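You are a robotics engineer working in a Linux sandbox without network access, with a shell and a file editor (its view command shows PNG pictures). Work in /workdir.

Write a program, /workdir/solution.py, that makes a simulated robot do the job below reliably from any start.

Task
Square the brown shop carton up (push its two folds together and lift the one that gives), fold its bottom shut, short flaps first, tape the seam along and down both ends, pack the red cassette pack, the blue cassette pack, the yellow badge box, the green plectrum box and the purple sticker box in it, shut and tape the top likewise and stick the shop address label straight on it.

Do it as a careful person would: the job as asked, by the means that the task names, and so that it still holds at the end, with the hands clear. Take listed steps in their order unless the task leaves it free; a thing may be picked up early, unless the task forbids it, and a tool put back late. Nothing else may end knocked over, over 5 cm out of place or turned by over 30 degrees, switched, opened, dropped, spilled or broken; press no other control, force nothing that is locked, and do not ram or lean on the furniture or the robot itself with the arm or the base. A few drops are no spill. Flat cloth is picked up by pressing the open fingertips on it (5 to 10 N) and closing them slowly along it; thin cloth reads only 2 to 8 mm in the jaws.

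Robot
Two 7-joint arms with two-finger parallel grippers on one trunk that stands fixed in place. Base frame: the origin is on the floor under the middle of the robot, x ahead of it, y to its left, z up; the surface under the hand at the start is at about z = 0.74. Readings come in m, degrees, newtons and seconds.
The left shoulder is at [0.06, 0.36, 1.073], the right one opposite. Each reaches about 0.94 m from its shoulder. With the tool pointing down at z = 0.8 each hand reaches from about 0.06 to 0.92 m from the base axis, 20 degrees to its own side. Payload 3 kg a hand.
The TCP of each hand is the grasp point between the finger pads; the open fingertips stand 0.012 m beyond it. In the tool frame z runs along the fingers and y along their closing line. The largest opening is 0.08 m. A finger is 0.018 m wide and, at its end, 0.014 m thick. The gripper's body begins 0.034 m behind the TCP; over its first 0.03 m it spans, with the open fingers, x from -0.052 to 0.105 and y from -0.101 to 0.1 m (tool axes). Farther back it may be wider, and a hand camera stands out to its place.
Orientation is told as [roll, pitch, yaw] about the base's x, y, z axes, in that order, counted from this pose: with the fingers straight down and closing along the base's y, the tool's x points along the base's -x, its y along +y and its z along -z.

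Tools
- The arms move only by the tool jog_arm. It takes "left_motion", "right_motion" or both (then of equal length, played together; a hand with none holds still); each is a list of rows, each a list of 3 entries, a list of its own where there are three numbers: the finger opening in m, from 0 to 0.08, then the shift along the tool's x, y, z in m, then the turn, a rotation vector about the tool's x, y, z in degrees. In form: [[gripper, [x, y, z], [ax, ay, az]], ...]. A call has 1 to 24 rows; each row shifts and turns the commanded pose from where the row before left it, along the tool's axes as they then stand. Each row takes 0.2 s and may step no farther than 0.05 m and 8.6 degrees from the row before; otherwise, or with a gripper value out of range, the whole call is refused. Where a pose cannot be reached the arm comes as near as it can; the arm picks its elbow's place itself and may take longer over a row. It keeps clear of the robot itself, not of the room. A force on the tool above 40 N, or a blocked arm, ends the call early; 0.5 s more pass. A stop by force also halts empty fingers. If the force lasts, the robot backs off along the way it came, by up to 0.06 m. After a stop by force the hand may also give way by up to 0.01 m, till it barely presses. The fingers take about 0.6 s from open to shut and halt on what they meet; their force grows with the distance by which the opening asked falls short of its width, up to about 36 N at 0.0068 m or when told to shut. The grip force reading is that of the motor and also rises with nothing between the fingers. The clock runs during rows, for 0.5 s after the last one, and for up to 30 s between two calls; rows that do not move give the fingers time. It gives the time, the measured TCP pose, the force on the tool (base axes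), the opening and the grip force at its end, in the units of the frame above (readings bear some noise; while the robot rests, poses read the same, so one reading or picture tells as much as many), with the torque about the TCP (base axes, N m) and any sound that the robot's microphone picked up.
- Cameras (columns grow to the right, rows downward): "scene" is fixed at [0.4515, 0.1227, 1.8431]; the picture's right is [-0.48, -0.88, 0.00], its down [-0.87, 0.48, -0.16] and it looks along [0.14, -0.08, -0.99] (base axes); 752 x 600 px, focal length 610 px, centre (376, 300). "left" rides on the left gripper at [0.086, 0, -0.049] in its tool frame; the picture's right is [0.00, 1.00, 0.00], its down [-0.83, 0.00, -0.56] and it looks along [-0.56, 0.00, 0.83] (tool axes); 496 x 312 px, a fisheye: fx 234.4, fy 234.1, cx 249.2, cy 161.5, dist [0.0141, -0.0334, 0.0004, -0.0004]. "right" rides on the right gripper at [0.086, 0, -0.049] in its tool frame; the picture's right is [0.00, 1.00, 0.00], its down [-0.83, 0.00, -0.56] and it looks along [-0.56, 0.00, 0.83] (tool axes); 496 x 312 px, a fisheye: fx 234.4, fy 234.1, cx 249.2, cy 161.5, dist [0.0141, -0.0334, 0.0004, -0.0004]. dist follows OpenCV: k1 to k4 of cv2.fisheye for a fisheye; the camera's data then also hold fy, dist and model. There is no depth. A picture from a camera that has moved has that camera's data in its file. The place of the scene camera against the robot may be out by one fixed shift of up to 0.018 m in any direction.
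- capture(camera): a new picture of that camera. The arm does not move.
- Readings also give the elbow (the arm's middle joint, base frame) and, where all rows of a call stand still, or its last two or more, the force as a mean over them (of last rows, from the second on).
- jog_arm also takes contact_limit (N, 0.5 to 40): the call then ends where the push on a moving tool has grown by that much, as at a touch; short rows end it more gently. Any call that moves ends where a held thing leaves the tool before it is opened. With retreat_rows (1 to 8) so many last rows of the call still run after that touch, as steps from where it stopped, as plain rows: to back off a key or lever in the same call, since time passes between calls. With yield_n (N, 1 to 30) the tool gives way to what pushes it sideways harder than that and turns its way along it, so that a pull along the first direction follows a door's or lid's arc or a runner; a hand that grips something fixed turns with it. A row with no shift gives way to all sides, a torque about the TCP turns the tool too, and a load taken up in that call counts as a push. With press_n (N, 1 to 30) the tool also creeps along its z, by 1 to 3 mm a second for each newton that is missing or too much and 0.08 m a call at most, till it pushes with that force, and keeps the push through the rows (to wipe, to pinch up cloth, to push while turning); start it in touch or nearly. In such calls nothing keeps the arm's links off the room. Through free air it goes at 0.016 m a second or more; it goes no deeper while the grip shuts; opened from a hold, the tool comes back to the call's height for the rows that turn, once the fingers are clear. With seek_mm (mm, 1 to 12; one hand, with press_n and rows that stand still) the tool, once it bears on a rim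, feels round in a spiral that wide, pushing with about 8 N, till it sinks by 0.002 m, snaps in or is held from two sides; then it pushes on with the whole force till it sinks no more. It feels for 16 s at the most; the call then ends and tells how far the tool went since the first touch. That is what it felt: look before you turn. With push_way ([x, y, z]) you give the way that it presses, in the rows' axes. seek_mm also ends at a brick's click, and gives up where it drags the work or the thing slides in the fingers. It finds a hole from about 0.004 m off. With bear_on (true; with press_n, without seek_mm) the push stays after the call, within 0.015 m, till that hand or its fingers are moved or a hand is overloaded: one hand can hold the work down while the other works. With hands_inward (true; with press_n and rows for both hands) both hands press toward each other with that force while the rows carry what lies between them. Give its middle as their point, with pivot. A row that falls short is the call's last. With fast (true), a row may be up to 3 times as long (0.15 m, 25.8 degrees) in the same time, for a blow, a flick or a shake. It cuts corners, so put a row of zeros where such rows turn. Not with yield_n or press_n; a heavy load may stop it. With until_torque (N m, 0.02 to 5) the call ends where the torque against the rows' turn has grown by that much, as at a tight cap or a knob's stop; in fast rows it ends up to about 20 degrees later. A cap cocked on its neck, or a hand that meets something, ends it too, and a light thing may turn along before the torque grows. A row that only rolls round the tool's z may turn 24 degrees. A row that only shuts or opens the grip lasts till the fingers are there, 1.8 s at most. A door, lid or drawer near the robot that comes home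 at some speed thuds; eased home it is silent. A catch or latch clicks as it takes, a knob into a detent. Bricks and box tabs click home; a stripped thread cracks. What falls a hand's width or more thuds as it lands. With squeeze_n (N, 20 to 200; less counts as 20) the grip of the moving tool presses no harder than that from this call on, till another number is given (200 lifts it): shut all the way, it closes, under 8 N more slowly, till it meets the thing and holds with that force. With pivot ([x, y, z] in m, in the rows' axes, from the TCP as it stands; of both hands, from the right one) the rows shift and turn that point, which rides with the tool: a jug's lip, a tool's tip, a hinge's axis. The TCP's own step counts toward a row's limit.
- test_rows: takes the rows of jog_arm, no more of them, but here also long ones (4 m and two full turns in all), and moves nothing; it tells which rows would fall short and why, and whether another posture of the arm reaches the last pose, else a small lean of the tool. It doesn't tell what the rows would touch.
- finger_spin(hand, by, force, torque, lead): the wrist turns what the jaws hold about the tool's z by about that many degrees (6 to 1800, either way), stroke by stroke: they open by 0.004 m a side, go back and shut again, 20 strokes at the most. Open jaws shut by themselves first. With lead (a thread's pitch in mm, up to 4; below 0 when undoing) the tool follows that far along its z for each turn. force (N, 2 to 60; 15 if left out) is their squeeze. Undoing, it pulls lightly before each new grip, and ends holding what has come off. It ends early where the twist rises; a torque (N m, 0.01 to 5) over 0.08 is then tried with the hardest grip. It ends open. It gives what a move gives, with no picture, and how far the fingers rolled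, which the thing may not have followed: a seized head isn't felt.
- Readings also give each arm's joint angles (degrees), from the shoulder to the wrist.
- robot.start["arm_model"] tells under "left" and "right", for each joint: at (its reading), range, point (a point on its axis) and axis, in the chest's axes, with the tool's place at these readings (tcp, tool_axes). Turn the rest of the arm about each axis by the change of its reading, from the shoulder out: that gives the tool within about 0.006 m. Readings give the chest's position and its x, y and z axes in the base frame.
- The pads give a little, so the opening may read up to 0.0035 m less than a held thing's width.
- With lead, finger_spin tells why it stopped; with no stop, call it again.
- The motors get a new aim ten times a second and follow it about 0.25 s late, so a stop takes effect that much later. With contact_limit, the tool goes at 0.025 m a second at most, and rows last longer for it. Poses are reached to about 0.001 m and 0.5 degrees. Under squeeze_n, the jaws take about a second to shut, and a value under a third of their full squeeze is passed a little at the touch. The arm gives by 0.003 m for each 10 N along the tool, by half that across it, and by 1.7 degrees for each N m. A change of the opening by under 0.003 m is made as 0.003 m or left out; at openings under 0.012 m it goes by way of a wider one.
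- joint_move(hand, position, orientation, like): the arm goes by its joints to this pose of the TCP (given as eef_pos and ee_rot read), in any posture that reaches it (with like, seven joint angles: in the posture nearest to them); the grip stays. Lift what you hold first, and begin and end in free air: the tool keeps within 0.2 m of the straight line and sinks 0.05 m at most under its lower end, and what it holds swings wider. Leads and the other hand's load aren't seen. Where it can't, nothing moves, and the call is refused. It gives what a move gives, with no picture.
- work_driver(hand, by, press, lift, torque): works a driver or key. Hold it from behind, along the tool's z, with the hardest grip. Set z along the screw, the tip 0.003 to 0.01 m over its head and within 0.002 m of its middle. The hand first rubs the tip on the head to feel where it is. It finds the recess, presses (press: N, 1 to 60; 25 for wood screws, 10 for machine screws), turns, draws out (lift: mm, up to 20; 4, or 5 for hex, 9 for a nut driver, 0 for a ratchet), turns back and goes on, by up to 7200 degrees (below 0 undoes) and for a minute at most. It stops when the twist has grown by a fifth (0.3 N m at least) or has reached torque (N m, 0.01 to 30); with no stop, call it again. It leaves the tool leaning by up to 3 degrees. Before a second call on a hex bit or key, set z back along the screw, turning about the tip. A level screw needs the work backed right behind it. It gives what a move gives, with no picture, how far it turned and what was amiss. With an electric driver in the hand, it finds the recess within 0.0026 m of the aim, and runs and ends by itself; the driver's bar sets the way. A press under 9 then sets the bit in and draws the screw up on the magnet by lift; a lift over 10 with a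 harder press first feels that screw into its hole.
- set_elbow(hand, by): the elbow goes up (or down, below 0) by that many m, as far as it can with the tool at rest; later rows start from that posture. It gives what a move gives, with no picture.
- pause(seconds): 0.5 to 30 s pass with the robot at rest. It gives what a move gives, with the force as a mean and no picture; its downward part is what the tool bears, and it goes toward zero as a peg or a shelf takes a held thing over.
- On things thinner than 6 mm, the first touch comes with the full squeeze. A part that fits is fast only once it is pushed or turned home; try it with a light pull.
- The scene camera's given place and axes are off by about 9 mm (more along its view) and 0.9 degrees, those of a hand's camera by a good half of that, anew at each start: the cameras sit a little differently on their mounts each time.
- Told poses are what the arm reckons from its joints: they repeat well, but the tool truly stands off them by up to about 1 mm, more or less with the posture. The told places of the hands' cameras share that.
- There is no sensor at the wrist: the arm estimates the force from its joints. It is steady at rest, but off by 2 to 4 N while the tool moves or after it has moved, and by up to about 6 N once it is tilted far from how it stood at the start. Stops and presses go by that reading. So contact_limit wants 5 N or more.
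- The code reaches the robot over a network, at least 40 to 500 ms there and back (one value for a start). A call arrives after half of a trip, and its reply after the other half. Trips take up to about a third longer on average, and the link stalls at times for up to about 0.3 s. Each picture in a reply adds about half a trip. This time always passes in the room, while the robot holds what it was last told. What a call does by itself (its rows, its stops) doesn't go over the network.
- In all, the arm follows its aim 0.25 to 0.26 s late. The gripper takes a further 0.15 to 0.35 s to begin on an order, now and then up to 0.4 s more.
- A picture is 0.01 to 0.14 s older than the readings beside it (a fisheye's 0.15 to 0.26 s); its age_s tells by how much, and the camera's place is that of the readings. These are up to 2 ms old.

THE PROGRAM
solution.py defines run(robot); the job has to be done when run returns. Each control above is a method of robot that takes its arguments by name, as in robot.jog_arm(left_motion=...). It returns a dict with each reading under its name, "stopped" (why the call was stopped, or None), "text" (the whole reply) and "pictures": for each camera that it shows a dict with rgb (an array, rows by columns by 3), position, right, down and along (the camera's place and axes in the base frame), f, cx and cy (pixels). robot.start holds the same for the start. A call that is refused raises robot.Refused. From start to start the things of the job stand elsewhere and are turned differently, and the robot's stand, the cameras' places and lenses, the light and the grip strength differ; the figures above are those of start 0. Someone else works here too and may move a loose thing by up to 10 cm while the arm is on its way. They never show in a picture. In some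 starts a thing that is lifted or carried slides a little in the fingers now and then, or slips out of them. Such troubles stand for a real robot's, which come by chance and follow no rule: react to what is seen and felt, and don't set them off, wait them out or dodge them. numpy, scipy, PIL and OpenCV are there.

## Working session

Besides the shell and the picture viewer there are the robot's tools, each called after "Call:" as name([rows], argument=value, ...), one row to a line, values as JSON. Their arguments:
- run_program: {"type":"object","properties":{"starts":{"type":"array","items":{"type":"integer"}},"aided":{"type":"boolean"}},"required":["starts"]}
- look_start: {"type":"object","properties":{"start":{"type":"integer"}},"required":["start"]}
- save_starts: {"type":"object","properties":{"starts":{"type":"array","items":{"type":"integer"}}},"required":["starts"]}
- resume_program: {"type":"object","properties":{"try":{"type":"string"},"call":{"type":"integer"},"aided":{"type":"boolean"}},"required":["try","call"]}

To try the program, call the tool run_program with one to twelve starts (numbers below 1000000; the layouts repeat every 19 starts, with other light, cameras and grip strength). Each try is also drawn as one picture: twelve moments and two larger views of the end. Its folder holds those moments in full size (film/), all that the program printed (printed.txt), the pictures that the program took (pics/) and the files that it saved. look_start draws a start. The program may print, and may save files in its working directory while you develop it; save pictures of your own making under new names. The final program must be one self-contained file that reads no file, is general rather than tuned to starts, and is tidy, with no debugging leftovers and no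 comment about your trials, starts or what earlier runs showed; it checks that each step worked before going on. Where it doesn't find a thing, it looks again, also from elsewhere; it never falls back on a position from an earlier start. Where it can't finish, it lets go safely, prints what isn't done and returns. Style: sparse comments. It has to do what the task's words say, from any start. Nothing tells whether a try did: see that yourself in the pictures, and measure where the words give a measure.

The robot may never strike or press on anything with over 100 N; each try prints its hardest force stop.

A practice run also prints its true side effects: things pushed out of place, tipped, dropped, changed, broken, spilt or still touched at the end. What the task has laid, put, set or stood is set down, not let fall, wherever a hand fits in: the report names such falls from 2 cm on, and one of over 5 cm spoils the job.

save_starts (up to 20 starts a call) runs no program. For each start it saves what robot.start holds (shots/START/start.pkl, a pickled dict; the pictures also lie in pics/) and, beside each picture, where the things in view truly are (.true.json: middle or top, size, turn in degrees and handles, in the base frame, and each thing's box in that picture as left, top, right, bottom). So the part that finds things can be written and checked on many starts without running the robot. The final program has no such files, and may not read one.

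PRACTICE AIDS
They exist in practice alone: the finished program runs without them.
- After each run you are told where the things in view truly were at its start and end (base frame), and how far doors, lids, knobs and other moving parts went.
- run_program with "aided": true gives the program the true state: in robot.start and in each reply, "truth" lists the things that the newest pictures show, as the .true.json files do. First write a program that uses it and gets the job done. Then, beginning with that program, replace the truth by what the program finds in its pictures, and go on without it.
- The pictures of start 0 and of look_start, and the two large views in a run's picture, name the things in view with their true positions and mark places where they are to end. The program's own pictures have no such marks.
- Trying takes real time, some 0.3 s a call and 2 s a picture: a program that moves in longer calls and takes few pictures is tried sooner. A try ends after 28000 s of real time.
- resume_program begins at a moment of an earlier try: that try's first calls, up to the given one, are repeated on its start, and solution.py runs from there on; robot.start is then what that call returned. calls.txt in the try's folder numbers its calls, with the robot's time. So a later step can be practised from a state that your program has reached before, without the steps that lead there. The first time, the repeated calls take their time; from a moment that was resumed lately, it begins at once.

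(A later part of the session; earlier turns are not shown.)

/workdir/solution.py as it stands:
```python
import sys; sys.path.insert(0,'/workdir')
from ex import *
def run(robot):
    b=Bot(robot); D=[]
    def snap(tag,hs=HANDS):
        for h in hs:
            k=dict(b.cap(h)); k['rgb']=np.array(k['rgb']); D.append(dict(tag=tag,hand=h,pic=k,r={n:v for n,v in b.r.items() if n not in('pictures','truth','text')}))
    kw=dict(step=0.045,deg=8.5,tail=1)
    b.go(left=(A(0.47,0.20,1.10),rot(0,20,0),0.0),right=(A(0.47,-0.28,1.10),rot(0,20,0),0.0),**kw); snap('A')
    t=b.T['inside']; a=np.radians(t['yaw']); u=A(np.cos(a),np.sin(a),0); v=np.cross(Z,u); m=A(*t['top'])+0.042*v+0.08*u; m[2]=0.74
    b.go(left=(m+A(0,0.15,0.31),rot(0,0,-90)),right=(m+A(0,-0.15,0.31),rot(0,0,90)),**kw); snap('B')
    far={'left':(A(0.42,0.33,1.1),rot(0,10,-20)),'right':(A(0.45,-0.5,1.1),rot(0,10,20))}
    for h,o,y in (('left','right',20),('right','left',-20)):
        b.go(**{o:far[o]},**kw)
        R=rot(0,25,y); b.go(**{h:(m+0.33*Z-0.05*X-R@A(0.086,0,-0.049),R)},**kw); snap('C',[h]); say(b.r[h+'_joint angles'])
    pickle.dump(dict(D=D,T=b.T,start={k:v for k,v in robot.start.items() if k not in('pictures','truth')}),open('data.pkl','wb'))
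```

```bash
cd /workdir; cat lib.py bot.py ex.py kin.py lay.py
```

```text
import numpy as np, cv2, json, pickle, os
from scipy.spatial.transform import Rotation as Rot
R0=np.diag([-1.,1,-1])
A=lambda *v: np.array(v,float)
X,Y,Z=np.eye(3)
def rot(r,p=None,y=None):
    if p is not None: r=[r,p,y]
    return Rot.from_euler('xyz',r,degrees=True).as_matrix()@R0
def rpy(R): return Rot.from_matrix(R@R0).as_euler('xyz',degrees=True)
def turn(axis,deg): return Rot.from_rotvec(np.radians(deg)*np.asarray(axis,float)/np.linalg.norm(axis)).as_matrix()
def unit(v): v=np.asarray(v,float); return v/np.linalg.norm(v)
def frame(z,x=None,y=None):
    z=unit(z)
    if x is not None:
        y=unit(np.cross(z,x))
    x=unit(np.cross(y,z)); return np.column_stack([x,np.cross(z,x),z])
def project(cam,P):
    P=np.asarray(P,float); M=np.array([cam['right'],cam['down'],cam['along']])
    q=(P-cam['position'])@M.T
    if cam.get('model')=='fisheye':
        r=np.hypot(q[...,0],q[...,1])+1e-12; t=np.arctan2(r,q[...,2]); k=cam['dist']; t2=t*t
        d=t*(1+t2*(k[0]+t2*(k[1]+t2*(k[2]+t2*k[3]))))
        d=np.where(t>1.3,10,d)
        return np.stack([cam['cx']+cam['f']*d*q[...,0]/r,cam['cy']+cam['fy']*d*q[...,1]/r],-1)
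    z=np.maximum(q[...,2],1e-3)
    return np.stack([cam['cx']+cam['f']*q[...,0]/z,cam['cy']+cam['f']*q[...,1]/z],-1)
def ray(cam,uv):
    uv=np.asarray(uv,float); M=np.array([cam['right'],cam['down'],cam['along']])
    a=(uv[...,0]-cam['cx'])/cam['f']; b=(uv[...,1]-cam['cy'])/cam.get('fy',cam['f'])
    if cam.get('model')=='fisheye':
        d=np.hypot(a,b)+1e-12; t=d.copy(); k=cam['dist']
        for _ in range(12):
            t2=t*t; t=d/(1+t2*(k[0]+t2*(k[1]+t2*(k[2]+t2*k[3]))))
        q=np.stack([np.sin(t)*a/d,np.sin(t)*b/d,np.cos(t)],-1)
    else:
        q=np.stack([a,b,np.ones_like(a)],-1); q/=np.linalg.norm(q,axis=-1,keepdims=True)
    return q@M
def onplane(cam,uv,z):
    d=ray(cam,uv); return cam['position']+d*((z-cam['position'][2])/d[...,2])[...,None]
def ortho(cam,o,u,v,w,h,res):
    g=np.asarray(o)+np.arange(int(w/res))[None,:,None]*res*np.asarray(u)+np.arange(int(h/res))[:,None,None]*res*np.asarray(v)
    m=project(cam,g).astype(np.float32)
    return cv2.remap(cam['rgb'],m[...,0],m[...,1],cv2.INTER_CUBIC)
def loadpic(f):
    f=f.rsplit('.',1)[0] if f.endswith(('.png','.json')) else f
    c=json.load(open(f+'.json'))
    for k in ['position','right','down','along']: c[k]=np.array(c[k])
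    c['rgb']=cv2.imread(f+'.png')[...,::-1].copy(); return c
def save(f,rgb): cv2.imwrite(f,np.ascontiguousarray(rgb[...,::-1]))
from lib import *
HANDS=('left','right')
def say(*a):
    with open('log.txt','a') as f: print(*a,file=f)
class Abort(Exception): pass
class Bot:
    strict=True
    def __init__(s,robot):
        s.robot=robot; s.T={}; s.take(robot.start); s.g={h:min(0.08,s.r[h+'_width']) for h in HANDS}
        s.cmd={h:(s.p(h),s.R(h)) for h in HANDS}
    def take(s,r):
        if 'left_eef_pos' in r: s.r=r
        s.seen=set()
        for t in r.get('truth',[]):
            n=t['name'].replace('brown shop carton ','').replace('brown shop ',''); s.T[n]=t; s.seen.add(n)
        return r
    def p(s,h): return np.array(s.r[h+'_eef_pos'])
    def R(s,h): return rot(s.r[h+'_ee_rot'])
    def F(s,h): return np.array(s.r[h+'_force'])
    def cap(s,c): return s.take(s.robot.capture(camera=c))['pictures'][c]
    def jm(s,h,p,R,like=None):
        kw={} if like is None else {'like':[float(v) for v in like]}
        r=s.take(s.robot.joint_move(hand=h,position=[float(v) for v in p],orientation=[float(v) for v in rpy(R)],**kw))
        s.cmd[h]=(s.p(h),s.R(h)) if r['stopped'] else (np.array(p,float),R); return r
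    def pause(s,t): return s.take(s.robot.pause(seconds=t))
    def go(s,left=None,right=None,step=0.03,deg=7,tail=0,**kw):
        """waypoints (p,R[,g]); both lists of equal length"""
        W={h:([w] if isinstance(w,tuple) else w) for h,w in (('left',left),('right',right)) if w is not None}
        cur={h:s.cmd[h] for h in W}; path={h:[] for h in W}
        for k in range(len(next(iter(W.values())))):
            n=1; tg={}
            for h in W:
                w=W[h][k]; p=cur[h][0] if w[0] is None else np.asarray(w[0],float); R=cur[h][1] if w[1] is None else w[1]
                if len(w)>2: s.g[h]=w[2]
                rv=Rot.from_matrix(cur[h][1].T@R).as_rotvec(); tg[h]=(p,R,rv)
                n=max(n,int(np.ceil(np.linalg.norm(p-cur[h][0])/step-0.05)),int(np.ceil(np.degrees(np.linalg.norm(rv))/deg-0.05)))
            for h in W:
                p,R,rv=tg[h]
                for i in range(1,n+1):
                    path[h].append((cur[h][0]+(p-cur[h][0])*i/n,cur[h][1]@Rot.from_rotvec(rv*i/n).as_matrix(),s.g[h]))
                cur[h]=(p,R)
        for h in W: path[h]+=[path[h][-1]]*tail
        N=len(next(iter(path.values()))); m=int(np.ceil(N/np.ceil(N/24)))
        for i in range(0,N,m):
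            args={}
            for h in W:
                p0,Rp=s.cmd[h]; rows=[]
                for p,R,g in path[h][i:i+m]:
                    d=Rp.T@(p-p0); rv=np.degrees(Rot.from_matrix(Rp.T@R).as_rotvec())
                    d*=min(1,0.0495/(np.linalg.norm(d)+1e-9)); rv*=min(1,8.5/(np.linalg.norm(rv)+1e-9))
                    rows.append([float(g),[float(v) for v in d],[float(v) for v in rv]])
                    p0=p0+Rp@d; Rp=Rp@Rot.from_rotvec(np.radians(rv)).as_matrix()
                args[h+'_motion']=rows; s.cmd[h]=(p0,Rp)
            r=s.take(s.robot.jog_arm(**args,**kw))
            if r['stopped']:
                say('   STOP',r['stopped'][:110])
                for h in W: s.cmd[h]=(s.p(h),s.R(h))
                if 'contact_limit' not in kw and s.strict: s.log('abort'); raise Abort()
                return r
            for h in W:
                e=np.linalg.norm(s.p(h)-path[h][min(N,i+m)-1][0])
                if e>0.004+0.0005*np.linalg.norm(s.F(h)) or 'press_n' in kw or 'yield_n' in kw:
                    say('   off',h,round(e,4),[l for l in r['text'].split('\n') if 'short' in l]); s.cmd[h]=(s.p(h),s.R(h))
                    if s.strict and e>0.012 and 'press_n' not in kw: s.log('abort'); say(s.r[h+'_joint angles']); raise Abort()
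        return r
    def extra(s):
        keys=('time','eef_pos','ee_rot','force','torque','width','joint angles','elbow','chest','joints allow','stops so far','stopped in')
        return [l for l in s.r['text'].split('\n') if not any(k in l.split(':')[0] for k in keys)]
    def log(s,tag='',hands=HANDS,parts=True):
        o=f"{s.r['time']:.1f} {tag}"
        for h in hands: o+=f" |{h[0].upper()} "+','.join(f'{v*1000:.0f}' for v in s.p(h))+' F'+','.join(f'{v:.0f}' for v in s.F(h))+f" w{s.r[h+'_width']*1000:.0f}"
        if parts:
            ab=lambda n:''.join(w[0] for w in n.split()[:2]).upper()
            o+=' | '+' '.join(f"{ab(n)}{t['now']:.0f}" for n,t in sorted(s.T.items()) if 'now' in t and n in s.seen)
            if 'inside' in s.seen: t=s.T['inside']; o+=f" in{t['top']} {t['yaw']}"
        say(o,*s.extra())
from bot import *
I=np.interp
def carton(b):
    """centre and axes (u: left->right wall, n: front->back wall, w: bottom->top) from truth"""
    if not {'left wall','right wall'}<=b.seen: b.cap('scene')
    T=b.T; P=lambda n:A(*T[n]['centre'])
    c=(P('left wall')+P('right wall'))/2; u=unit(P('right wall')-P('left wall'))
    w=-unit(T['left wall']['axis']); w=unit(w-u*(w@u)); return c,u,np.cross(u,w),w
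def flaps(b,end='bottom'):
    return ' '.join(f"{k[0].upper()}{b.T.get(k+' '+end+' flap',{'now':-99})['now']:.0f}{'' if k+' '+end+' flap' in b.seen else '?'}" for k in ('left','right','front','back'))
TIP=np.array([[x,y,0.012] for x in (-0.009,0.009) for y in (-0.012,0.012)])
def touch(P,R,into):
    """TCP pose that puts the foremost corner of the shut fingers at P"""
    k=np.argmax(TIP@R.T@into); return P-R@TIP[k],R
def pinch(u,P,gap,al=25,side=0.15):
    v=np.cross(Z,u); o={}; a=np.radians(al)
    for h,out in (('left',-u),('right',u)):
        R=frame(-(np.cos(a)*out+np.sin(a)*Z-side*v),x=Z)
        o[h]=touch(P+out*(0.113+gap),R,-out)+(0.0,)
    return o
def both(b,seq,**kw): return b.go(**{h:[s[h] for s in seq] for h in HANDS},**kw)
def side_hand(out,al,e=None,ro=0):
    """pointing inward along -out, al below level, camera up, the finger on side e raised by roll ro"""
    a=np.radians(al); R=frame(-(np.cos(a)*out+np.sin(a)*Z),x=Z)
    if ro: R=turn(np.cross(e,R[:,0])*1.0,ro)@R
    return R
def finger(R,w,f):
    """tip corners, from the TCP, of the finger on side f"""
    s=np.sign(R[:,1]@f)
    return np.array([R@A(x,s*(w/2+y),0.012) for x in (-0.009,0.009) for y in (0,0.0135)])
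ROL=A(-0.1755,-0.0335,0.003)
def gun_pose(P,u,phi):
    """right TCP pose with the roller's centre at P, travel along -u, handle leaning phi to the leading side"""
    a=np.radians(phi); R=frame(np.cross(Z,u),x=Z*np.cos(a)-u*np.sin(a)); return P-R@ROL,R@turn(Y,-18)
def grab_gun(b):
    t=b.T['red tape gun']; a=np.radians(t['yaw']); s=A(np.cos(a),np.sin(a),0); l=np.cross(Z,s); c=A(*t['centre']); c[2]=0.74
    G=c-0.034*s-0.017*l+0.029*Z; R=frame(-Z,x=-s)@turn(Y,-18)
    b.go(right=[(G+0.1*Z,R,0.04),(G,R)]); b.go(right=(G,R,0.0),tail=8,squeeze_n=200); b.log('grip',['right'],False)
    b.go(right=(G+0.25*Z,R),step=0.02); return G,R
def flat(b,z=0.869):
    c,u,n,w=carton(b); u[2]=0; u=unit(u); c[2]=z; return c,u,np.cross(Z,u)
def flat(b,z=0.869):
    t=b.T['carton']; a=np.radians(t['yaw']); u=A(np.cos(a),np.sin(a),0); v=np.cross(Z,u); c=A(*t['centre'])
    k=b.T['back wall']; s=np.sign((A(*k['centre'])-c)@v)
    c=(c+A(*k['centre']))/2 if 'back wall' in b.seen else c+0.0815*s*v
    c[2]=z; return c,u,v
def at(c,u,h,long,ang,side,up=0,gap=0,d=0.018):
    v=np.cross(Z,u); s=1 if h=='right' else -1
    out=s*v if long else s*u; hinge=c+(0.08*out+0.048*Z+s*0.025*u if long else 0.11*out+0.044*Z)
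    a=np.radians(ang); e=Z*np.cos(a)+out*np.sin(a); nn=side*(out*np.cos(a)-Z*np.sin(a))
    R=frame(-Z-s*u*0.25-(0.25*out if long else 0.4*out*(side>0)),x=s*u)
    k=R@A(*(np.sign(R.T@-nn)[:2]*((0,0.0145) if long else (0.009,0))),0.012)
    P=hinge+(0.08*e+d*R[:,2] if R[:,2]@nn>0 else (0.08-d)*e)+0.0015*nn
    if side>0: gap+=I(ang,[35,80],[0,0.014])
    return P-k+up*Z+gap*side*out,R,0.0
LIKE={'left':[-10,-12,22,152,95,60,46],'right':[10,-12,-22,152,70,60,46]}
def shut(b,c,u,st,a0=0):
    v=np.cross(Z,u); e=-v
    def strad(h,phi,w=0.08,ro=None,lift=0.0,back=0.0):
        ro=ro or I(phi,[30,92],[18,36]); out=u if h=='right' else -u; a=np.radians(phi); R=side_hand(out,15,e,ro); nn=out*np.cos(a)+Z*np.sin(a)
        r=I(phi,[0,90],[0.04,0.022])
        P=c+0.11*out+0.044*Z+r*(Z*np.cos(a)-out*np.sin(a))+(0.003+lift-0.004*np.sin(a)**4)*nn
        K=finger(R,w,-e); k=K[np.argmin(K@nn)]; p=P-k
        p=p+e*(0.026-(p+K.mean(0)-c)@e)
        return p+back*out,R,w
    two=lambda *a,**k:{h:strad(h,*a,**k) for h in HANDS}
    for h in HANDS: p,R,g=strad(h,a0,lift=0.05); b.jm(h,p+0.12*Z,R,like=LIKE[h])
    both(b,[two(a0,lift=0.05),two(a0,lift=0.004)]); st('ready'); say(b.r['left_joint angles'],b.r['right_joint angles'])
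    for a0,a1 in [(a0,20),(20,45),(45,92)]:
        both(b,[two(x) for x in np.linspace(a0,a1,7)],step=0.006,tail=2); st(f'at{a1}')
    for ro,w in [(42,0.066),(48,0.054),(54,0.043),(58,0.033),(60,0.024),(60,0.016)]:
        both(b,[two(92,w,ro)],deg=3,tail=2); st(f'w{w:.3f}')
    def leave(h):
        b.go(**{h:[strad(h,92,x,60) for x in (0.022,0.028,0.034)]},tail=2)
        b.go(**{h:strad(h,92,0.034,60,lift=0.008)},step=0.005)
        b.go(**{h:strad(h,92,0.034,60,lift=0.008,back=0.07)},step=0.01); st('out')
    leave('left')
    R=frame(-Z+0.3*u,x=-u)
    def hold(be,up=0.0,out=0.0,r=0.066,at=-0.02):
        a=np.radians(be); nn=v*np.cos(a)+Z*np.sin(a)
        P=c+at*u+0.08*v+0.048*Z+r*(Z*np.cos(a)-v*np.sin(a))+(0.003+out)*nn
        w=min(0.08,2*((P-c)@v))
        return P-R@A(0.009,0,0.012)-v*w/2+up*Z,R,w
    b.go(left=(b.cmd['left'][0]+0.12*Z-0.03*u,None))
    b.jm('left',hold(0,0.1,0.01)[0]-0.08*u,R,like=[7,14,32,114,-9,55,-46])
    b.go(left=[hold(0,0.05,0.02),hold(0,0,0.02)],step=0.02); st('behind')
    b.go(left=[hold(x) for x in np.linspace(0,60,13)],step=0.006,tail=2); st(f'far')
    leave('right')
    b.go(left=[hold(x) for x in np.linspace(60,94,8)],step=0.006,tail=2); st(f'both')
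    p,R=b.cmd['left']
    b.go(left=[(p+0.02*Z,R,0.04),(p+0.04*Z,R,0.07),(p+0.1*Z,R,0.08)],step=0.005); st('free')
def rehold(b,c,u,st):
    v=np.cross(Z,u); R=frame(-Z+0.5*u,x=-u)
    def hold(be,up=0.0,r=0.066):
        a=np.radians(be); nn=v*np.cos(a)+Z*np.sin(a)
        P=c-0.075*u+0.08*v+0.048*Z+r*(Z*np.cos(a)-v*np.sin(a))+0.003*nn
        w=min(0.08,2*((P-c)@v))
        return P-R@A(0.009,0,0.012)-v*w/2+up*Z,R,w
    b.go(left=[hold(38,0.05),hold(38)])
    b.go(left=[hold(x) for x in np.linspace(45,92,8)]+[hold(92,-0.004)],step=0.006,tail=2); st('shut')
def tape(b,c,u,st):
    v=np.cross(Z,u); G=lambda s,h,phi:gun_pose(c+s*u+h*Z,u,phi); ph=8
    b.jm('right',*G(0.14,0.12,ph),like=[20,-42,3,164,-146,37,-34]); say(b.r['right_joint angles'])
    b.go(right=[G(0.14,0.0,ph)],step=0.02); say(b.r['right_joint angles'])
    b.go(right=[G(0.120,0.0,ph),G(0.120,0.051,ph)]+[G(0.113+r*np.cos(a),0.051+r*np.sin(a),ph) for a,r in zip(np.radians([30,60,90]),[0.008,0.009,0.009])]+[G(0.045,0.060,ph)],step=0.008,tail=2); st('top')
    p,R=b.cmd['left']; RV=frame(-Z,x=-u); park=c-0.36*u+0.36*Z+0.1*v
    b.go(left=[(p+0.03*Z,R),(p+0.1*Z-0.2*u,RV),(park,RV,0.07)],step=0.03); st('left away')
    b.go(right=[G(s,0.060,ph) for s,ph in [(0.0,25),(-0.05,45),(-0.1,55)]],step=0.01,deg=3,tail=2); st('along')
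    top=c+0.063*Z+0.06*u
    b.go(left=[(top+0.28*Z+0.03*v,RV),(top+0.008*Z,RV)]); b.go(left=(top-0.008*Z,RV),step=0.004,tail=2); st('hold')
    b.go(right=[G(-0.113+r*np.cos(a),0.051+r*np.sin(a),ph) for a,r,ph in zip(np.radians([90,120,150,180]),[0.009,0.012,0.013,0.012],[58,62,66,70])]+[G(-0.120,0.042,70)],step=0.004,tail=2); st('corner')
    b.go(right=G(-0.120,-0.005,70),step=0.008,tail=2); st('down'); say(b.r['right_joint angles'])
    for ph in [55,48,42,38,34]:
        b.go(right=G(-0.121,-0.005,ph),step=0.005,deg=3,tail=2); st(f'ph{ph}')
        if 'snap' in b.r['text']: break
    b.go(right=G(-0.16,0.01,50),step=0.01); st('off')
    b.go(left=[(top+0.28*Z+0.03*v,RV),(park,RV)])
    b.go(right=[G(-0.16,0.12,45),G(0.1,0.12,20)]); st('back')
def roll(c,u,k,phi,f=5.5,least=0.004,gap=0):
    """gun pose at way mark k: <0 up the first wall (m), 0..1 first corner, 1..2 top, 2..3 far corner, >3 down the far wall (m)"""
    a=np.radians(I(k,[0,1,2,3],[0,90,90,180])); n=u*np.cos(a)+Z*np.sin(a)
    P=c+I(k,[1,2],[0.1095,-0.1095])*u+(0.0475+min(k,0,3-k))*Z+(0.015+gap)*n
    p,R=gun_pose(P,u,phi); e=unit(P-p); C=np.outer(e,e)/2500+(np.eye(3)-np.outer(e,e))/450
    f=max(f,least/(n@C@n))
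    return gun_pose(P-C@(f*n-Z),u,phi)
def tape2(b,c,u,st):
    v=np.cross(Z,u); G=lambda s,h,phi:gun_pose(c+s*u+h*Z,u,phi); ph=8; K=lambda *a,**k:roll(c,u,*a,**k)
    b.jm('right',*G(0.14,0.12,ph),like=[20,-42,3,164,-146,37,-34])
    b.go(right=[G(0.14,0.0,ph)],step=0.02)
    b.go(right=[K(-0.048,ph)],step=0.006,tail=2); st('touch')
    b.go(right=[K(0,ph)],step=0.004); st('wall')
    b.go(right=[K(k,ph,least=0) for k in np.linspace(0,1,9)[1:]]+[K(1.05,ph)],step=0.004); st('corner')
    b.go(right=[K(1.3,ph)],step=0.006,tail=2); st('top')
    p,R=b.cmd['left']; RV=frame(-Z,x=-u); park=c-0.36*u+0.36*Z+0.1*v
    b.go(left=[(p+0.03*Z,R),(p+0.1*Z-0.2*u,RV),(park,RV,0.07)],step=0.03); st('left away')
    b.go(right=[K(k,I(k,[1.3,1.95],[8,55])) for k in np.linspace(1.3,1.95,24)],step=0.01,tail=2); st('along')
    top=c+0.063*Z+0.06*u
    b.go(left=[(top+0.28*Z+0.03*v,RV),(top+0.008*Z,RV)]); b.go(left=(top-0.008*Z,RV),step=0.004,tail=2); st('hold')
    b.go(right=[K(2,57),K(2.1,58,f=2,least=0)]+[K(k,I(k,[2,3],[57,70]),f=0,least=-1,gap=0.002) for k in (2.3,2.5,2.75,3)]+[K(3.008,70,f=0,least=-1,gap=0.002)],step=0.004,tail=1); st('round')
    b.go(right=K(3.008,70,f=6.5),step=0.003,tail=1); st('in')
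    for k in (3.014,3.02,3.03,3.04,3.052): b.go(right=K(k,70,f=6.5),step=0.004,tail=1); st(f'down{k}')
    for ph in [55,48,42,38,34]:
        b.go(right=G(-0.121,-0.005,ph),step=0.005,deg=3,tail=2); st(f'ph{ph}')
        if 'snap' in b.r['text']: break
    b.go(right=G(-0.16,0.01,50),step=0.01); st('off')
    b.go(left=[(top+0.28*Z+0.03*v,RV),(park,RV)])
    b.go(right=[G(-0.16,0.12,45),G(0.1,0.12,20)]); st('back')
def ends(b,c,u):
    v=np.cross(Z,u); o=[]
    for h,s,lk in (('right',1,[25,-1,-1,131,0,50,-66]),('left',-1,[7,14,32,114,-9,55,-46])):
        b.jm(h,c+0.2*s*u+0.14*Z,frame(-Z-0.15*s*u,x=s*u),like=lk); k=b.cap(h)
        a=ortho(k,c+0.113*s*u-0.09*v+0.06*Z,v,-Z,0.18,0.12,0.0004); a3=ortho(k,c-0.09*v+0.05*Z,v,s*u,0.18,0.12,0.0004)
        o.append(np.vstack([a3,np.clip(cv2.GaussianBlur(a,(0,0),1.5)*3.,0,255).astype(np.uint8)]))
        b.go(**{h:(c+0.3*s*u+0.25*Z,None)})
    save('/workdir/v/a.png',np.hstack(o))
from kin import Arm
def glide(b,h,p,R,like,n=None):
    """straight in joint space, in short joint moves"""
    ar=Arm(b.robot.start if 'arm_model' in b.robot.start else pickle.load(open('/workdir/shots/17/start.pkl','rb')),h)
    q0=np.radians(b.r[h+'_joint angles']); q1,e=ar.ik(p,R,np.radians(like),n=60,push=0.3); n=n or int(np.abs(q1-q0).max()/0.8)+1
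    for k in range(1,n):
        q=q0+(q1-q0)*k/n; t,M=ar.fk(q)[:2]; say('  via',t.round(3),M[:,2].round(2),np.degrees(q).round()); b.jm(h,t,M,like=np.degrees(q)); say('     got',b.r[h+'_joint angles'])
    b.jm(h,p,R,like=np.degrees(q1))
from lib import *
def rod(a,t):
    K=np.array([[0,-a[2],a[1]],[a[2],0,-a[0]],[-a[1],a[0],0]]); return np.eye(3)+np.sin(t)*K+(1-np.cos(t))*K@K
class Arm:
    def __init__(s,start,h):
        m=start['arm_model'][h]; C=np.array(start['chest axes']).T; o=np.array(start['chest position'])
        s.q0=np.radians(m['at']); s.lim=np.radians(m['range']); s.pt=np.array(m['point'])@C.T+o
        s.ax=np.array([unit(a) for a in m['axis']])@C.T; s.tcp=C@m['tcp']+o; s.R=C@np.array(m['tool_axes']).T; s.h=h
    def fk(s,q):
        M=np.eye(3); t=np.zeros(3); P=[];Ax=[]
        for i in range(7):
            p=M@s.pt[i]+t; a=M@s.ax[i]; P.append(p); Ax.append(a)
            Q=rod(a,q[i]-s.q0[i]); M=Q@M; t=Q@(t-p)+p
        return M@s.tcp+t,M@s.R,np.array(P),np.array(Ax)
    def ik(s,p,R,q,n=40,push=0.0,pref=None):
        q=np.array(q,float); mid=s.lim.mean(1); half=(s.lim[:,1]-s.lim[:,0])/2
        for it in range(n):
            t,M,P,Ax=s.fk(q); e=np.r_[p-t,0.3*Rot.from_matrix(R@M.T).as_rotvec()]; err=np.linalg.norm(e)
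            if err<3e-4 and (not push or it>n-8): break
            J=np.vstack([np.cross(Ax,t-P).T,0.3*Ax.T]); Ji=J.T@np.linalg.inv(J@J.T+1e-4*np.eye(6))
            dq=Ji@e
            if push and it<n-10:
                g=-((q-mid)/half)**7/half*push
                if pref is not None: g=g+0.1*(pref-q)
                dq+=(np.eye(7)-Ji@J)@g
            q=np.clip(q+dq*min(1,0.4/np.abs(dq).max()),*s.lim.T)
        return q,err
    def margin(s,q): return np.degrees(np.minimum(q-s.lim[:,0],s.lim[:,1]-q))
    def track(s,poses,q=None,push=0.3):
        q=s.q0 if q is None else q; out=[]; p0,R0=s.fk(q)[:2]
        for w in poses:
            rv=Rot.from_matrix(R0.T@w[1]).as_rotvec(); n=int(max(np.linalg.norm(w[0]-p0)/0.06,np.linalg.norm(rv)/0.25))+1
            for i in range(1,n+1):
                q,e=s.ik(p0+(w[0]-p0)*i/n,R0@Rot.from_rotvec(rv*i/n).as_matrix(),q,n=24,push=push)
            p0,R0=w[:2]; out.append((q,e))
        return out
    def show(s,poses,q=None):
        for q,e in s.track(poses,q):
            m=s.margin(q); print(s.h,np.degrees(q).round().astype(int),'err %.0f'%(e*1000),'margin j%d %.0f'%(m.argmin()+1,m.min()),'elbow',s.fk(q)[2][3].round(2))
        return q
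def arms(k=17):
    s=pickle.load(open(f'/workdir/shots/{k}/start.pkl','rb')); return {h:Arm(s,h) for h in ('left','right')}
from lib import *
import glob
def truth(k):
    T={}
    for f in glob.glob(f'/workdir/shots/{k}/pics/*.true.json'):
        for t in json.load(open(f))['things']: T[t['name']]=t
    return T
if __name__=='__main__':
    S=330; W=int(1.5*S); H=int(0.85*S); M=np.full((H*5,W*4,3),255,np.uint8)
    for k in range(19):
        T=truth(k); o=A(k%4*W,k//4*H)
        px=lambda p:tuple((o+A((0.75-p[1])*S,(1.05-p[0])*S)).astype(int).tolist())
        def rect(c,a,l,w,col,f=1):
            u=A(np.cos(np.radians(a)),np.sin(np.radians(a))); v=A(-u[1],u[0]); c=A(*c[:2])
            cv2.polylines(M,[np.array([px(c+i*l/2*u+j*w/2*v) for i,j in ((1,1),(1,-1),(-1,-1),(-1,1))])],True,col,f)
        for x in (0.3,0.5,0.7): cv2.line(M,px((x,0.74)),px((x,-0.74)),(225,225,225))
        for y in (-0.36,0,0.36): cv2.line(M,px((1.04,y)),px((0.2,y)),(225,225,225))
        cv2.rectangle(M,px((1.05,0.75)),px((0.2,-0.75)),(0,0,0)); cv2.putText(M,str(k),px((0.98,0.73)),0,0.6,(0,0,0),2)
        for n,t in T.items():
            if n=='brown shop carton':
                a=np.radians(t['yaw']); rect(A(*t['centre'][:2])+0.08*A(np.cos(a),np.sin(a)),t['yaw'],0.38,0.256,(30,90,160),2)
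            elif 'carton' not in n and 'size' in t:
                col={'red c':(0,0,255),'blue ':(255,0,0),'yello':(0,200,220),'green':(0,160,0),'purpl':(160,0,160),'red t':(0,100,255)}.get(n[:5],(90,90,90))
                rect(t['centre'],t['yaw'],*t['size'][:2],col,2)
    cv2.imwrite('v/a.png',M)
```

```bash
cd /workdir; for r in 015 055 022 056; do echo "=== $r"; cat runs/${r}_start*/solution.py; done
```

```text
=== 015
import sys; sys.path.insert(0,'/workdir')
from bot import *
def run(robot):
    b=Bot(robot)
    b.go(left=(A(0.48,0.3,1.0),rot(0,10,0)),right=(A(0.5,-0.2,1.0),rot(0,20,0)),step=0.045);b.cap('right')
    def fr():
        t=b.T['inside']; a=np.radians(t['yaw']); u=A(np.cos(a),np.sin(a),0); v=np.cross(Z,u); c=A(*t['top'])+0.042*v; c[2]=0.74
        return c,u,v
    c,u,v=fr()
    L0=c-0.11*u
    I=np.interp
    def poses(th,d,dz=0):
        t=np.radians(th); sh=0.16*(1-np.cos(np.radians(min(th,84))))
        L=L0+sh*u
        RL=turn(v,-I(th,[45,80],[0,32]))@frame(-Z,x=-u); RR=turn(v,-I(th,[20,80],[0,48]))@frame(-Z,x=u)
        tl=np.radians(I(th,[45,80],[0,32]))
        pl=L+(d-0.003*np.sin(t))*u+(I(th,[5,24,45,70],[0.0012,0.003,0.003,0.003])+0.018*np.sin(tl))*Z-RL@A(-0.009,0,0.012)
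        K=L+u*(0.22+0.16*np.cos(t)-d)+Z*(0.003+0.16*np.sin(t)+0.003*np.sin(t)+dz)
        pr=K-RR@A(-0.009,0,I(th,[2,45,80],[0.005,0.003,0.002]))
        return (pl,RL),(pr,RR)
    l,r=poses(2,-0.01); say(l[1][:,2],poses(75,0)[0][1][:,2],poses(75,0)[1][1][:,2])
    b.go(left=(l[0]+0.1*Z,l[1],0.03),right=(r[0]+0.1*Z,r[1],0.03),step=0.045,deg=8)
    b.go(left=l,right=r); b.cap('scene')
    l,r=poses(2,0.011); b.go(left=l,right=r,step=0.004,tail=1); b.log('squeeze')
    for seq in [[(5,0.011),(10,0.007),(16,0.005),(24,0.003)],[(35,0.003),(45,0.002),(55,0.002)],[(60,0.002),(65,0.001)],[(70,0.001),(75,0.001)],[(80,0.001),(84,0.001)]]:
        P=[poses(*s) for s in seq]
        b.go(left=[p[0] for p in P],right=[p[1] for p in P],step=0.008,deg=4); b.log(f'th{seq[-1][0]}')
    b.go(right=poses(86,0,-0.002)[1],left=(b.cmd['left'][0]-0.03*u,None),step=0.008); b.log('left away')
    b.go(left=(b.cmd['left'][0]-0.1*u+0.12*Z,None)); b.cap('left'); b.cap('scene')
    for top in [135,150,165]:
        for a in range(90,top,15):
            b.go(right=[poses(x,0,-0.002)[1] for x in np.arange(a+5,a+16,5)],step=0.01)
            b.log(f'th{a+15}',['right'])
        for a in range(top,90,-15):
            b.go(right=[poses(x,0,-0.002)[1] for x in np.arange(a-5,a-16,-5)],step=0.01)
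            b.log(f'back{a-15}',['right'])
    b.go(right=(b.cmd['right'][0]+0.05*u+0.05*Z,None),step=0.01); b.log('off',['right'])
    b.pause(20); b.log('wait',['right']); b.cap('scene')
=== 055
import sys; sys.path.insert(0,'/workdir')
from ex import *
def run(robot):
    b=Bot(robot)
    b.go(left=(A(0.48,0.3,1.0),rot(0,10,0)),right=(A(0.5,-0.2,1.0),rot(0,20,0)),step=0.045);b.cap('right')
    t=b.T['inside']; a=np.radians(t['yaw']); u=A(np.cos(a),np.sin(a),0); v=np.cross(Z,u); c=A(*t['top'])+0.042*v; c[2]=0.74
    L0=c-0.11*u
    def poses(th,d,dz=0):
        t=np.radians(th); sh=0.16*(1-np.cos(np.radians(min(th,84))))
        L=L0+sh*u
        RL=turn(v,-I(th,[45,80],[0,32]))@frame(-Z,x=-u); RR=turn(v,-I(th,[20,80],[0,48]))@frame(-Z,x=u)
        tl=np.radians(I(th,[45,80],[0,32]))
        pl=L+(d-0.003*np.sin(t))*u+(I(th,[5,24,45,70],[0.0012,0.003,0.003,0.003])+0.018*np.sin(tl))*Z-RL@A(-0.009,0,0.012)
        K=L+u*(0.22+0.16*np.cos(t)-d)+Z*(0.003+0.16*np.sin(t)+0.003*np.sin(t)+dz)
        pr=K-RR@A(-0.009,0,I(th,[2,45,80],[0.005,0.003,0.002]))
        return (pl,RL),(pr,RR)
    l,r=poses(2,-0.01)
    b.go(left=(l[0]+0.1*Z,l[1],0.03),right=(r[0]+0.1*Z,r[1],0.03),step=0.045,deg=8)
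    b.go(left=l,right=r)
    l,r=poses(2,0.011); b.go(left=l,right=r,step=0.004,tail=1); b.log('squeeze')
    for seq in [[(5,0.011),(10,0.007),(16,0.005),(24,0.003)],[(35,0.003),(45,0.002),(55,0.002)],[(60,0.002),(65,0.001),(70,0.001),(75,0.001),(80,0.001),(84,0.001)]]:
        P=[poses(*s) for s in seq]
        b.go(left=[p[0] for p in P],right=[p[1] for p in P],step=0.008,deg=4); b.log(f'th{seq[-1][0]}')
    b.go(right=poses(86,0,-0.002)[1],left=(b.cmd['left'][0]-0.03*u,None),step=0.008)
    b.go(left=(b.cmd['left'][0]-0.1*u+0.12*Z,None))
    b.go(right=[poses(x,0,-0.002)[1] for x in np.arange(90,136,5)],step=0.01); b.log('top',['right'])
    b.go(right=[poses(x,0,-0.002)[1] for x in np.arange(130,89,-5)],step=0.01)
    b.go(right=(b.cmd['right'][0]+0.05*u+0.05*Z,None),step=0.01); b.cap('scene'); b.cap('left'); b.log('off',['right'])
    c,u,n,v=carton(b); c[2]=0.823; u[2]=0; u=unit(u); v=np.cross(Z,u)
    P=c-0.025*v
    H=pinch(u,P+0.2*Z,0.06)
    for h,q in zip(HANDS,([-10,-12,22,152,95,60,46],[10,-12,-22,152,70,60,46])): b.jm(h,*H[h][:2],like=q)
    both(b,[H,pinch(u,P,0.03)]); both(b,[pinch(u,P,-0.003)],step=0.003,tail=2); b.log('sq',parts=False)
    def held(a,dz,gap=-0.003):
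        M=turn(u,-a); t=np.radians(a); C=c.copy(); C[2]=0.74+0.128*np.sin(t)+0.083*np.cos(t)+dz
        return {h:(C+M@(p-c),M@R,g) for h,(p,R,g) in pinch(u,P,gap).items()}
    for a,dz in [(0,0.03),(0,0.08),(0,0.13),(0,0.18),(30,0.1),(60,0.05),(90,0.02),(60,0.05),(30,0.1),(0,0.15),(0,0.01)]:
        both(b,[held(a,dz)],step=0.012,deg=4); b.cap('left'); b.log(f'a{a} {dz}',parts=False); say('  ',b.T['left wall']['centre'],b.T['left wall']['axis'],b.T['left wall']['now'])
import sys; sys.path.insert(0,'/workdir')
from ex import *
def run(robot):
    b=Bot(robot)
    b.go(left=(A(0.48,0.3,1.0),rot(0,10,0)),right=(A(0.5,-0.2,1.0),rot(0,20,0)),step=0.045);b.cap('right')
    t=b.T['inside']; a=np.radians(t['yaw']); u=A(np.cos(a),np.sin(a),0); v=np.cross(Z,u); c=A(*t['top'])+0.042*v; c[2]=0.74
    L0=c-0.11*u
    def poses(th,d,dz=0):
        t=np.radians(th); sh=0.16*(1-np.cos(np.radians(min(th,84))))
        L=L0+sh*u
        RL=turn(v,-I(th,[45,80],[0,32]))@frame(-Z,x=-u); RR=turn(v,-I(th,[20,80],[0,48]))@frame(-Z,x=u)
        tl=np.radians(I(th,[45,80],[0,32]))
        pl=L+(d-0.003*np.sin(t))*u+(I(th,[5,24,45,70],[0.0012,0.003,0.003,0.003])+0.018*np.sin(tl))*Z-RL@A(-0.009,0,0.012)
        K=L+u*(0.22+0.16*np.cos(t)-d)+Z*(0.003+0.16*np.sin(t)+0.003*np.sin(t)+dz)
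        pr=K-RR@A(-0.009,0,I(th,[2,45,80],[0.005,0.003,0.002]))
        return (pl,RL),(pr,RR)
    l,r=poses(2,-0.01)
    b.go(left=(l[0]+0.1*Z,l[1],0.03),right=(r[0]+0.1*Z,r[1],0.03),step=0.045,deg=8)
    b.go(left=l,right=r)
    l,r=poses(2,0.011); b.go(left=l,right=r,step=0.004,tail=1); b.log('squeeze')
    for seq in [[(5,0.011),(10,0.007),(16,0.005),(24,0.003)],[(35,0.003),(45,0.002),(55,0.002)],[(60,0.002),(65,0.001),(70,0.001),(75,0.001),(80,0.001),(84,0.001)]]:
        P=[poses(*s) for s in seq]
        b.go(left=[p[0] for p in P],right=[p[1] for p in P],step=0.008,deg=4); b.log(f'th{seq[-1][0]}')
    b.go(right=poses(86,0,-0.002)[1],left=(b.cmd['left'][0]-0.03*u,None),step=0.008)
    b.go(left=(b.cmd['left'][0]-0.1*u+0.12*Z,None))
    b.go(right=[poses(x,0,-0.002)[1] for x in np.arange(90,136,5)],step=0.01); b.log('top',['right'])
    b.go(right=[poses(x,0,-0.002)[1] for x in np.arange(130,89,-5)],step=0.01)
    b.go(right=(b.cmd['right'][0]+0.05*u+0.05*Z,None),step=0.01); b.cap('scene'); b.cap('left'); b.log('off',['right'])
    c,u,n,v=carton(b); c[2]=0.823; u[2]=0; u=unit(u); v=np.cross(Z,u)
    P=c-0.025*v
    H=pinch(u,P+0.2*Z,0.06)
    for h,q in zip(HANDS,([-10,-12,22,152,95,60,46],[10,-12,-22,152,70,60,46])): b.jm(h,*H[h][:2],like=q)
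    both(b,[H,pinch(u,P,0.03)]); both(b,[pinch(u,P,-0.003)],step=0.003,tail=2); b.log('sq',parts=False)
    def held(a,dz,gap=-0.003):
        M=turn(u,-a); t=np.radians(a); C=c.copy(); C[2]=0.74+0.128*np.sin(t)+0.083*np.cos(t)+dz
        return {h:(C+M@(p-c),M@R,g) for h,(p,R,g) in pinch(u,P,gap).items()}
    for a,dz in [(0,0.03),(0,0.08),(0,0.13),(0,0.18),(30,0.1),(60,0.05),(90,0.02),(60,0.05),(30,0.1),(0,0.15),(0,0.01)]:
        both(b,[held(a,dz)],step=0.012,deg=4); b.cap('left'); b.log(f'a{a} {dz}',parts=False); say('  ',b.T['left wall']['centre'],b.T['left wall']['axis'],b.T['left wall']['now'])
import sys; sys.path.insert(0,'/workdir')
from ex import *
def run(robot):
    b=Bot(robot)
    b.go(left=(A(0.48,0.3,1.0),rot(0,10,0)),right=(A(0.5,-0.2,1.0),rot(0,20,0)),step=0.045);b.cap('right')
    t=b.T['inside']; a=np.radians(t['yaw']); u=A(np.cos(a),np.sin(a),0); v=np.cross(Z,u); c=A(*t['top'])+0.042*v; c[2]=0.74
    L0=c-0.11*u
    def poses(th,d,dz=0):
        t=np.radians(th); sh=0.16*(1-np.cos(np.radians(min(th,84))))
        L=L0+sh*u
        RL=turn(v,-I(th,[45,80],[0,32]))@frame(-Z,x=-u); RR=turn(v,-I(th,[20,80],[0,48]))@frame(-Z,x=u)
        tl=np.radians(I(th,[45,80],[0,32]))
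        pl=L+(d-0.003*np.sin(t))*u+(I(th,[5,24,45,70],[0.0012,0.003,0.003,0.003])+0.018*np.sin(tl))*Z-RL@A(-0.009,0,0.012)
        K=L+u*(0.22+0.16*np.cos(t)-d)+Z*(0.003+0.16*np.sin(t)+0.003*np.sin(t)+dz)
        pr=K-RR@A(-0.009,0,I(th,[2,45,80],[0.005,0.003,0.002]))
        return (pl,RL),(pr,RR)
    l,r=poses(2,-0.01)
    b.go(left=(l[0]+0.1*Z,l[1],0.03),right=(r[0]+0.1*Z,r[1],0.03),step=0.045,deg=8)
    b.go(left=l,right=r)
    l,r=poses(2,0.011); b.go(left=l,right=r,step=0.004,tail=1); b.log('squeeze')
    for seq in [[(5,0.011),(10,0.007),(16,0.005),(24,0.003)],[(35,0.003),(45,0.002),(55,0.002)],[(60,0.002),(65,0.001),(70,0.001),(75,0.001),(80,0.001),(84,0.001)]]:
        P=[poses(*s) for s in seq]
        b.go(left=[p[0] for p in P],right=[p[1] for p in P],step=0.008,deg=4); b.log(f'th{seq[-1][0]}')
    b.go(right=poses(86,0,-0.002)[1],left=(b.cmd['left'][0]-0.03*u,None),step=0.008)
    b.go(left=(b.cmd['left'][0]-0.1*u+0.12*Z,None))
    b.go(right=[poses(x,0,-0.002)[1] for x in np.arange(90,136,5)],step=0.01); b.log('top',['right'])
    b.go(right=[poses(x,0,-0.002)[1] for x in np.arange(130,89,-5)],step=0.01)
    b.go(right=(b.cmd['right'][0]+0.05*u+0.05*Z,None),step=0.01); b.cap('scene'); b.cap('left'); b.log('off',['right'])
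    c,u,n,v=carton(b); c[2]=0.823; u[2]=0; u=unit(u); v=np.cross(Z,u)
    P=c-0.025*v
    H=pinch(u,P+0.2*Z,0.06)
    for h,q in zip(HANDS,([-10,-12,22,152,95,60,46],[10,-12,-22,152,70,60,46])): b.jm(h,*H[h][:2],like=q)
    both(b,[H,pinch(u,P,0.03)]); both(b,[pinch(u,P,-0.003)],step=0.003,tail=2); b.log('sq',parts=False)
    def held(a,dz,gap=-0.003):
        M=turn(u,-a); t=np.radians(a); C=c.copy(); C[2]=0.74+0.128*np.sin(t)+0.083*np.cos(t)+dz
        return {h:(C+M@(p-c),M@R,g) for h,(p,R,g) in pinch(u,P,gap).items()}
    for a,dz in [(0,0.03),(0,0.08),(0,0.13),(0,0.18),(30,0.1),(60,0.05),(90,0.02),(60,0.05),(30,0.1),(0,0.15),(0,0.01)]:
        both(b,[held(a,dz)],step=0.012,deg=4); b.cap('left'); b.log(f'a{a} {dz}',parts=False); say('  ',b.T['left wall']['centre'],b.T['left wall']['axis'],b.T['left wall']['now'])
=== 022
import sys; sys.path.insert(0,'/workdir')
from ex import *
def run(robot):
    b=Bot(robot); b.cap('scene')
    c,u,n,v=carton(b); say(c,u,n,v)
    c[2]=0.823; u[2]=0; u=unit(u); v=np.cross(Z,u)
    P=c-0.025*v
    H=pinch(u,P+0.2*Z,0.06)
    for h in HANDS: b.jm(h,*H[h][:2]); say(b.r[h+'_joint angles'])
    both(b,[H,pinch(u,P,0.03)]); b.cap('left'); b.cap('right'); both(b,[pinch(u,P,0.002)],step=0.01); b.log('near')
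    both(b,[pinch(u,P,-0.003)],step=0.002,tail=2); b.log('sq',parts=False)
    def held(a,dz,gap=-0.003):
        M=turn(u,-a); t=np.radians(a); C=c.copy(); C[2]=0.74+0.128*np.sin(t)+0.083*np.cos(t)+dz
        return {h:(C+M@(p-c),M@R,g) for h,(p,R,g) in pinch(u,P,gap).items()}
    for a in range(0,91,15):
        both(b,[held(a,0.02)],step=0.01,deg=4); b.cap('left');b.log(f'a{a}',parts=False); say(np.round(carton(b),2).tolist())
    both(b,[held(90,0.001)],step=0.005,tail=2); b.log('down'); say(np.round(carton(b),2).tolist(),b.r['left_joint angles'],b.r['right_joint angles'])
    both(b,[held(90,0.001,0.03)],step=0.008); b.log('open')
    both(b,[held(90,0.1,0.1)]); b.cap('left'); b.log('end'); say(np.round(carton(b),3).tolist())
=== 056
import sys; sys.path.insert(0,'/workdir')
from ex import *
LIKE={'left':[-10,-12,22,152,95,60,46],'right':[10,-12,-22,152,70,60,46]}
def run(robot):
    b=Bot(robot); b.g['right']=0.0
    def J(): say('   ',b.r['left_joint angles'],b.r['right_joint angles'])
    def state():
        b.cap('left'); b.cap('right'); c,u,n,w=carton(b); say('  state',c.round(3),u.round(2),w.round(2),b.T['left wall']['now']); u[2]=0; return c,unit(u),w
    c=A(0.459,-0.0795,0.869); a=np.radians(-87); u=A(np.cos(a),np.sin(a),0); w=-Z
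    def hands(P,roll,gap,u):
        M=turn(u,-roll)
        return {h:(P+M@(p-P),M@R,g) for h,(p,R,g) in pinch(u,P,gap,side=0.1).items()}
    def flip(c,u,w):
        v=np.cross(Z,u); w=-Z if w[2]<-0.7 else v; n=np.cross(u,w)
        K=np.array([a*n+e*w for a in (-0.083,0.083) for e in (-0.051,0.128)])
        c=c.copy(); c[2]=0.74-K[:,2].min()
        off=0.01*Z if w[2]<-0.7 else 0.045*Z+0.02*v
        both(b,[hands(c+off+0.1*Z,75,0.04,u),hands(c+off,75,0.03,u)]); both(b,[hands(c+off,75,-0.003,u)],step=0.004,tail=2); b.log('sq',parts=False); J()
        def at(t,dz,gap=-0.003):
            M=turn(u,90*t); C=c.copy(); C[2]=0.74+dz-(K@M.T)[:,2].min(); return hands(C+M@off,75-90*t,gap,u)
        both(b,[at(0,0.004)]+[at(t,0.006) for t in np.linspace(0,1,19)]+[at(1,0.001)],step=0.012,deg=5.1,tail=2); b.log('turned',parts=False); J()
        both(b,[at(1,0.001,0.03)],step=0.008); both(b,[at(1,0.12,0.08)])
    both(b,[hands(c+0.15*Z,0,0.06,u)])
    for k in range(5):
        flip(c,u,w); c,u,w=state()
        if w[2]>0.9: break
    b.cap('scene'); b.log('end')
```

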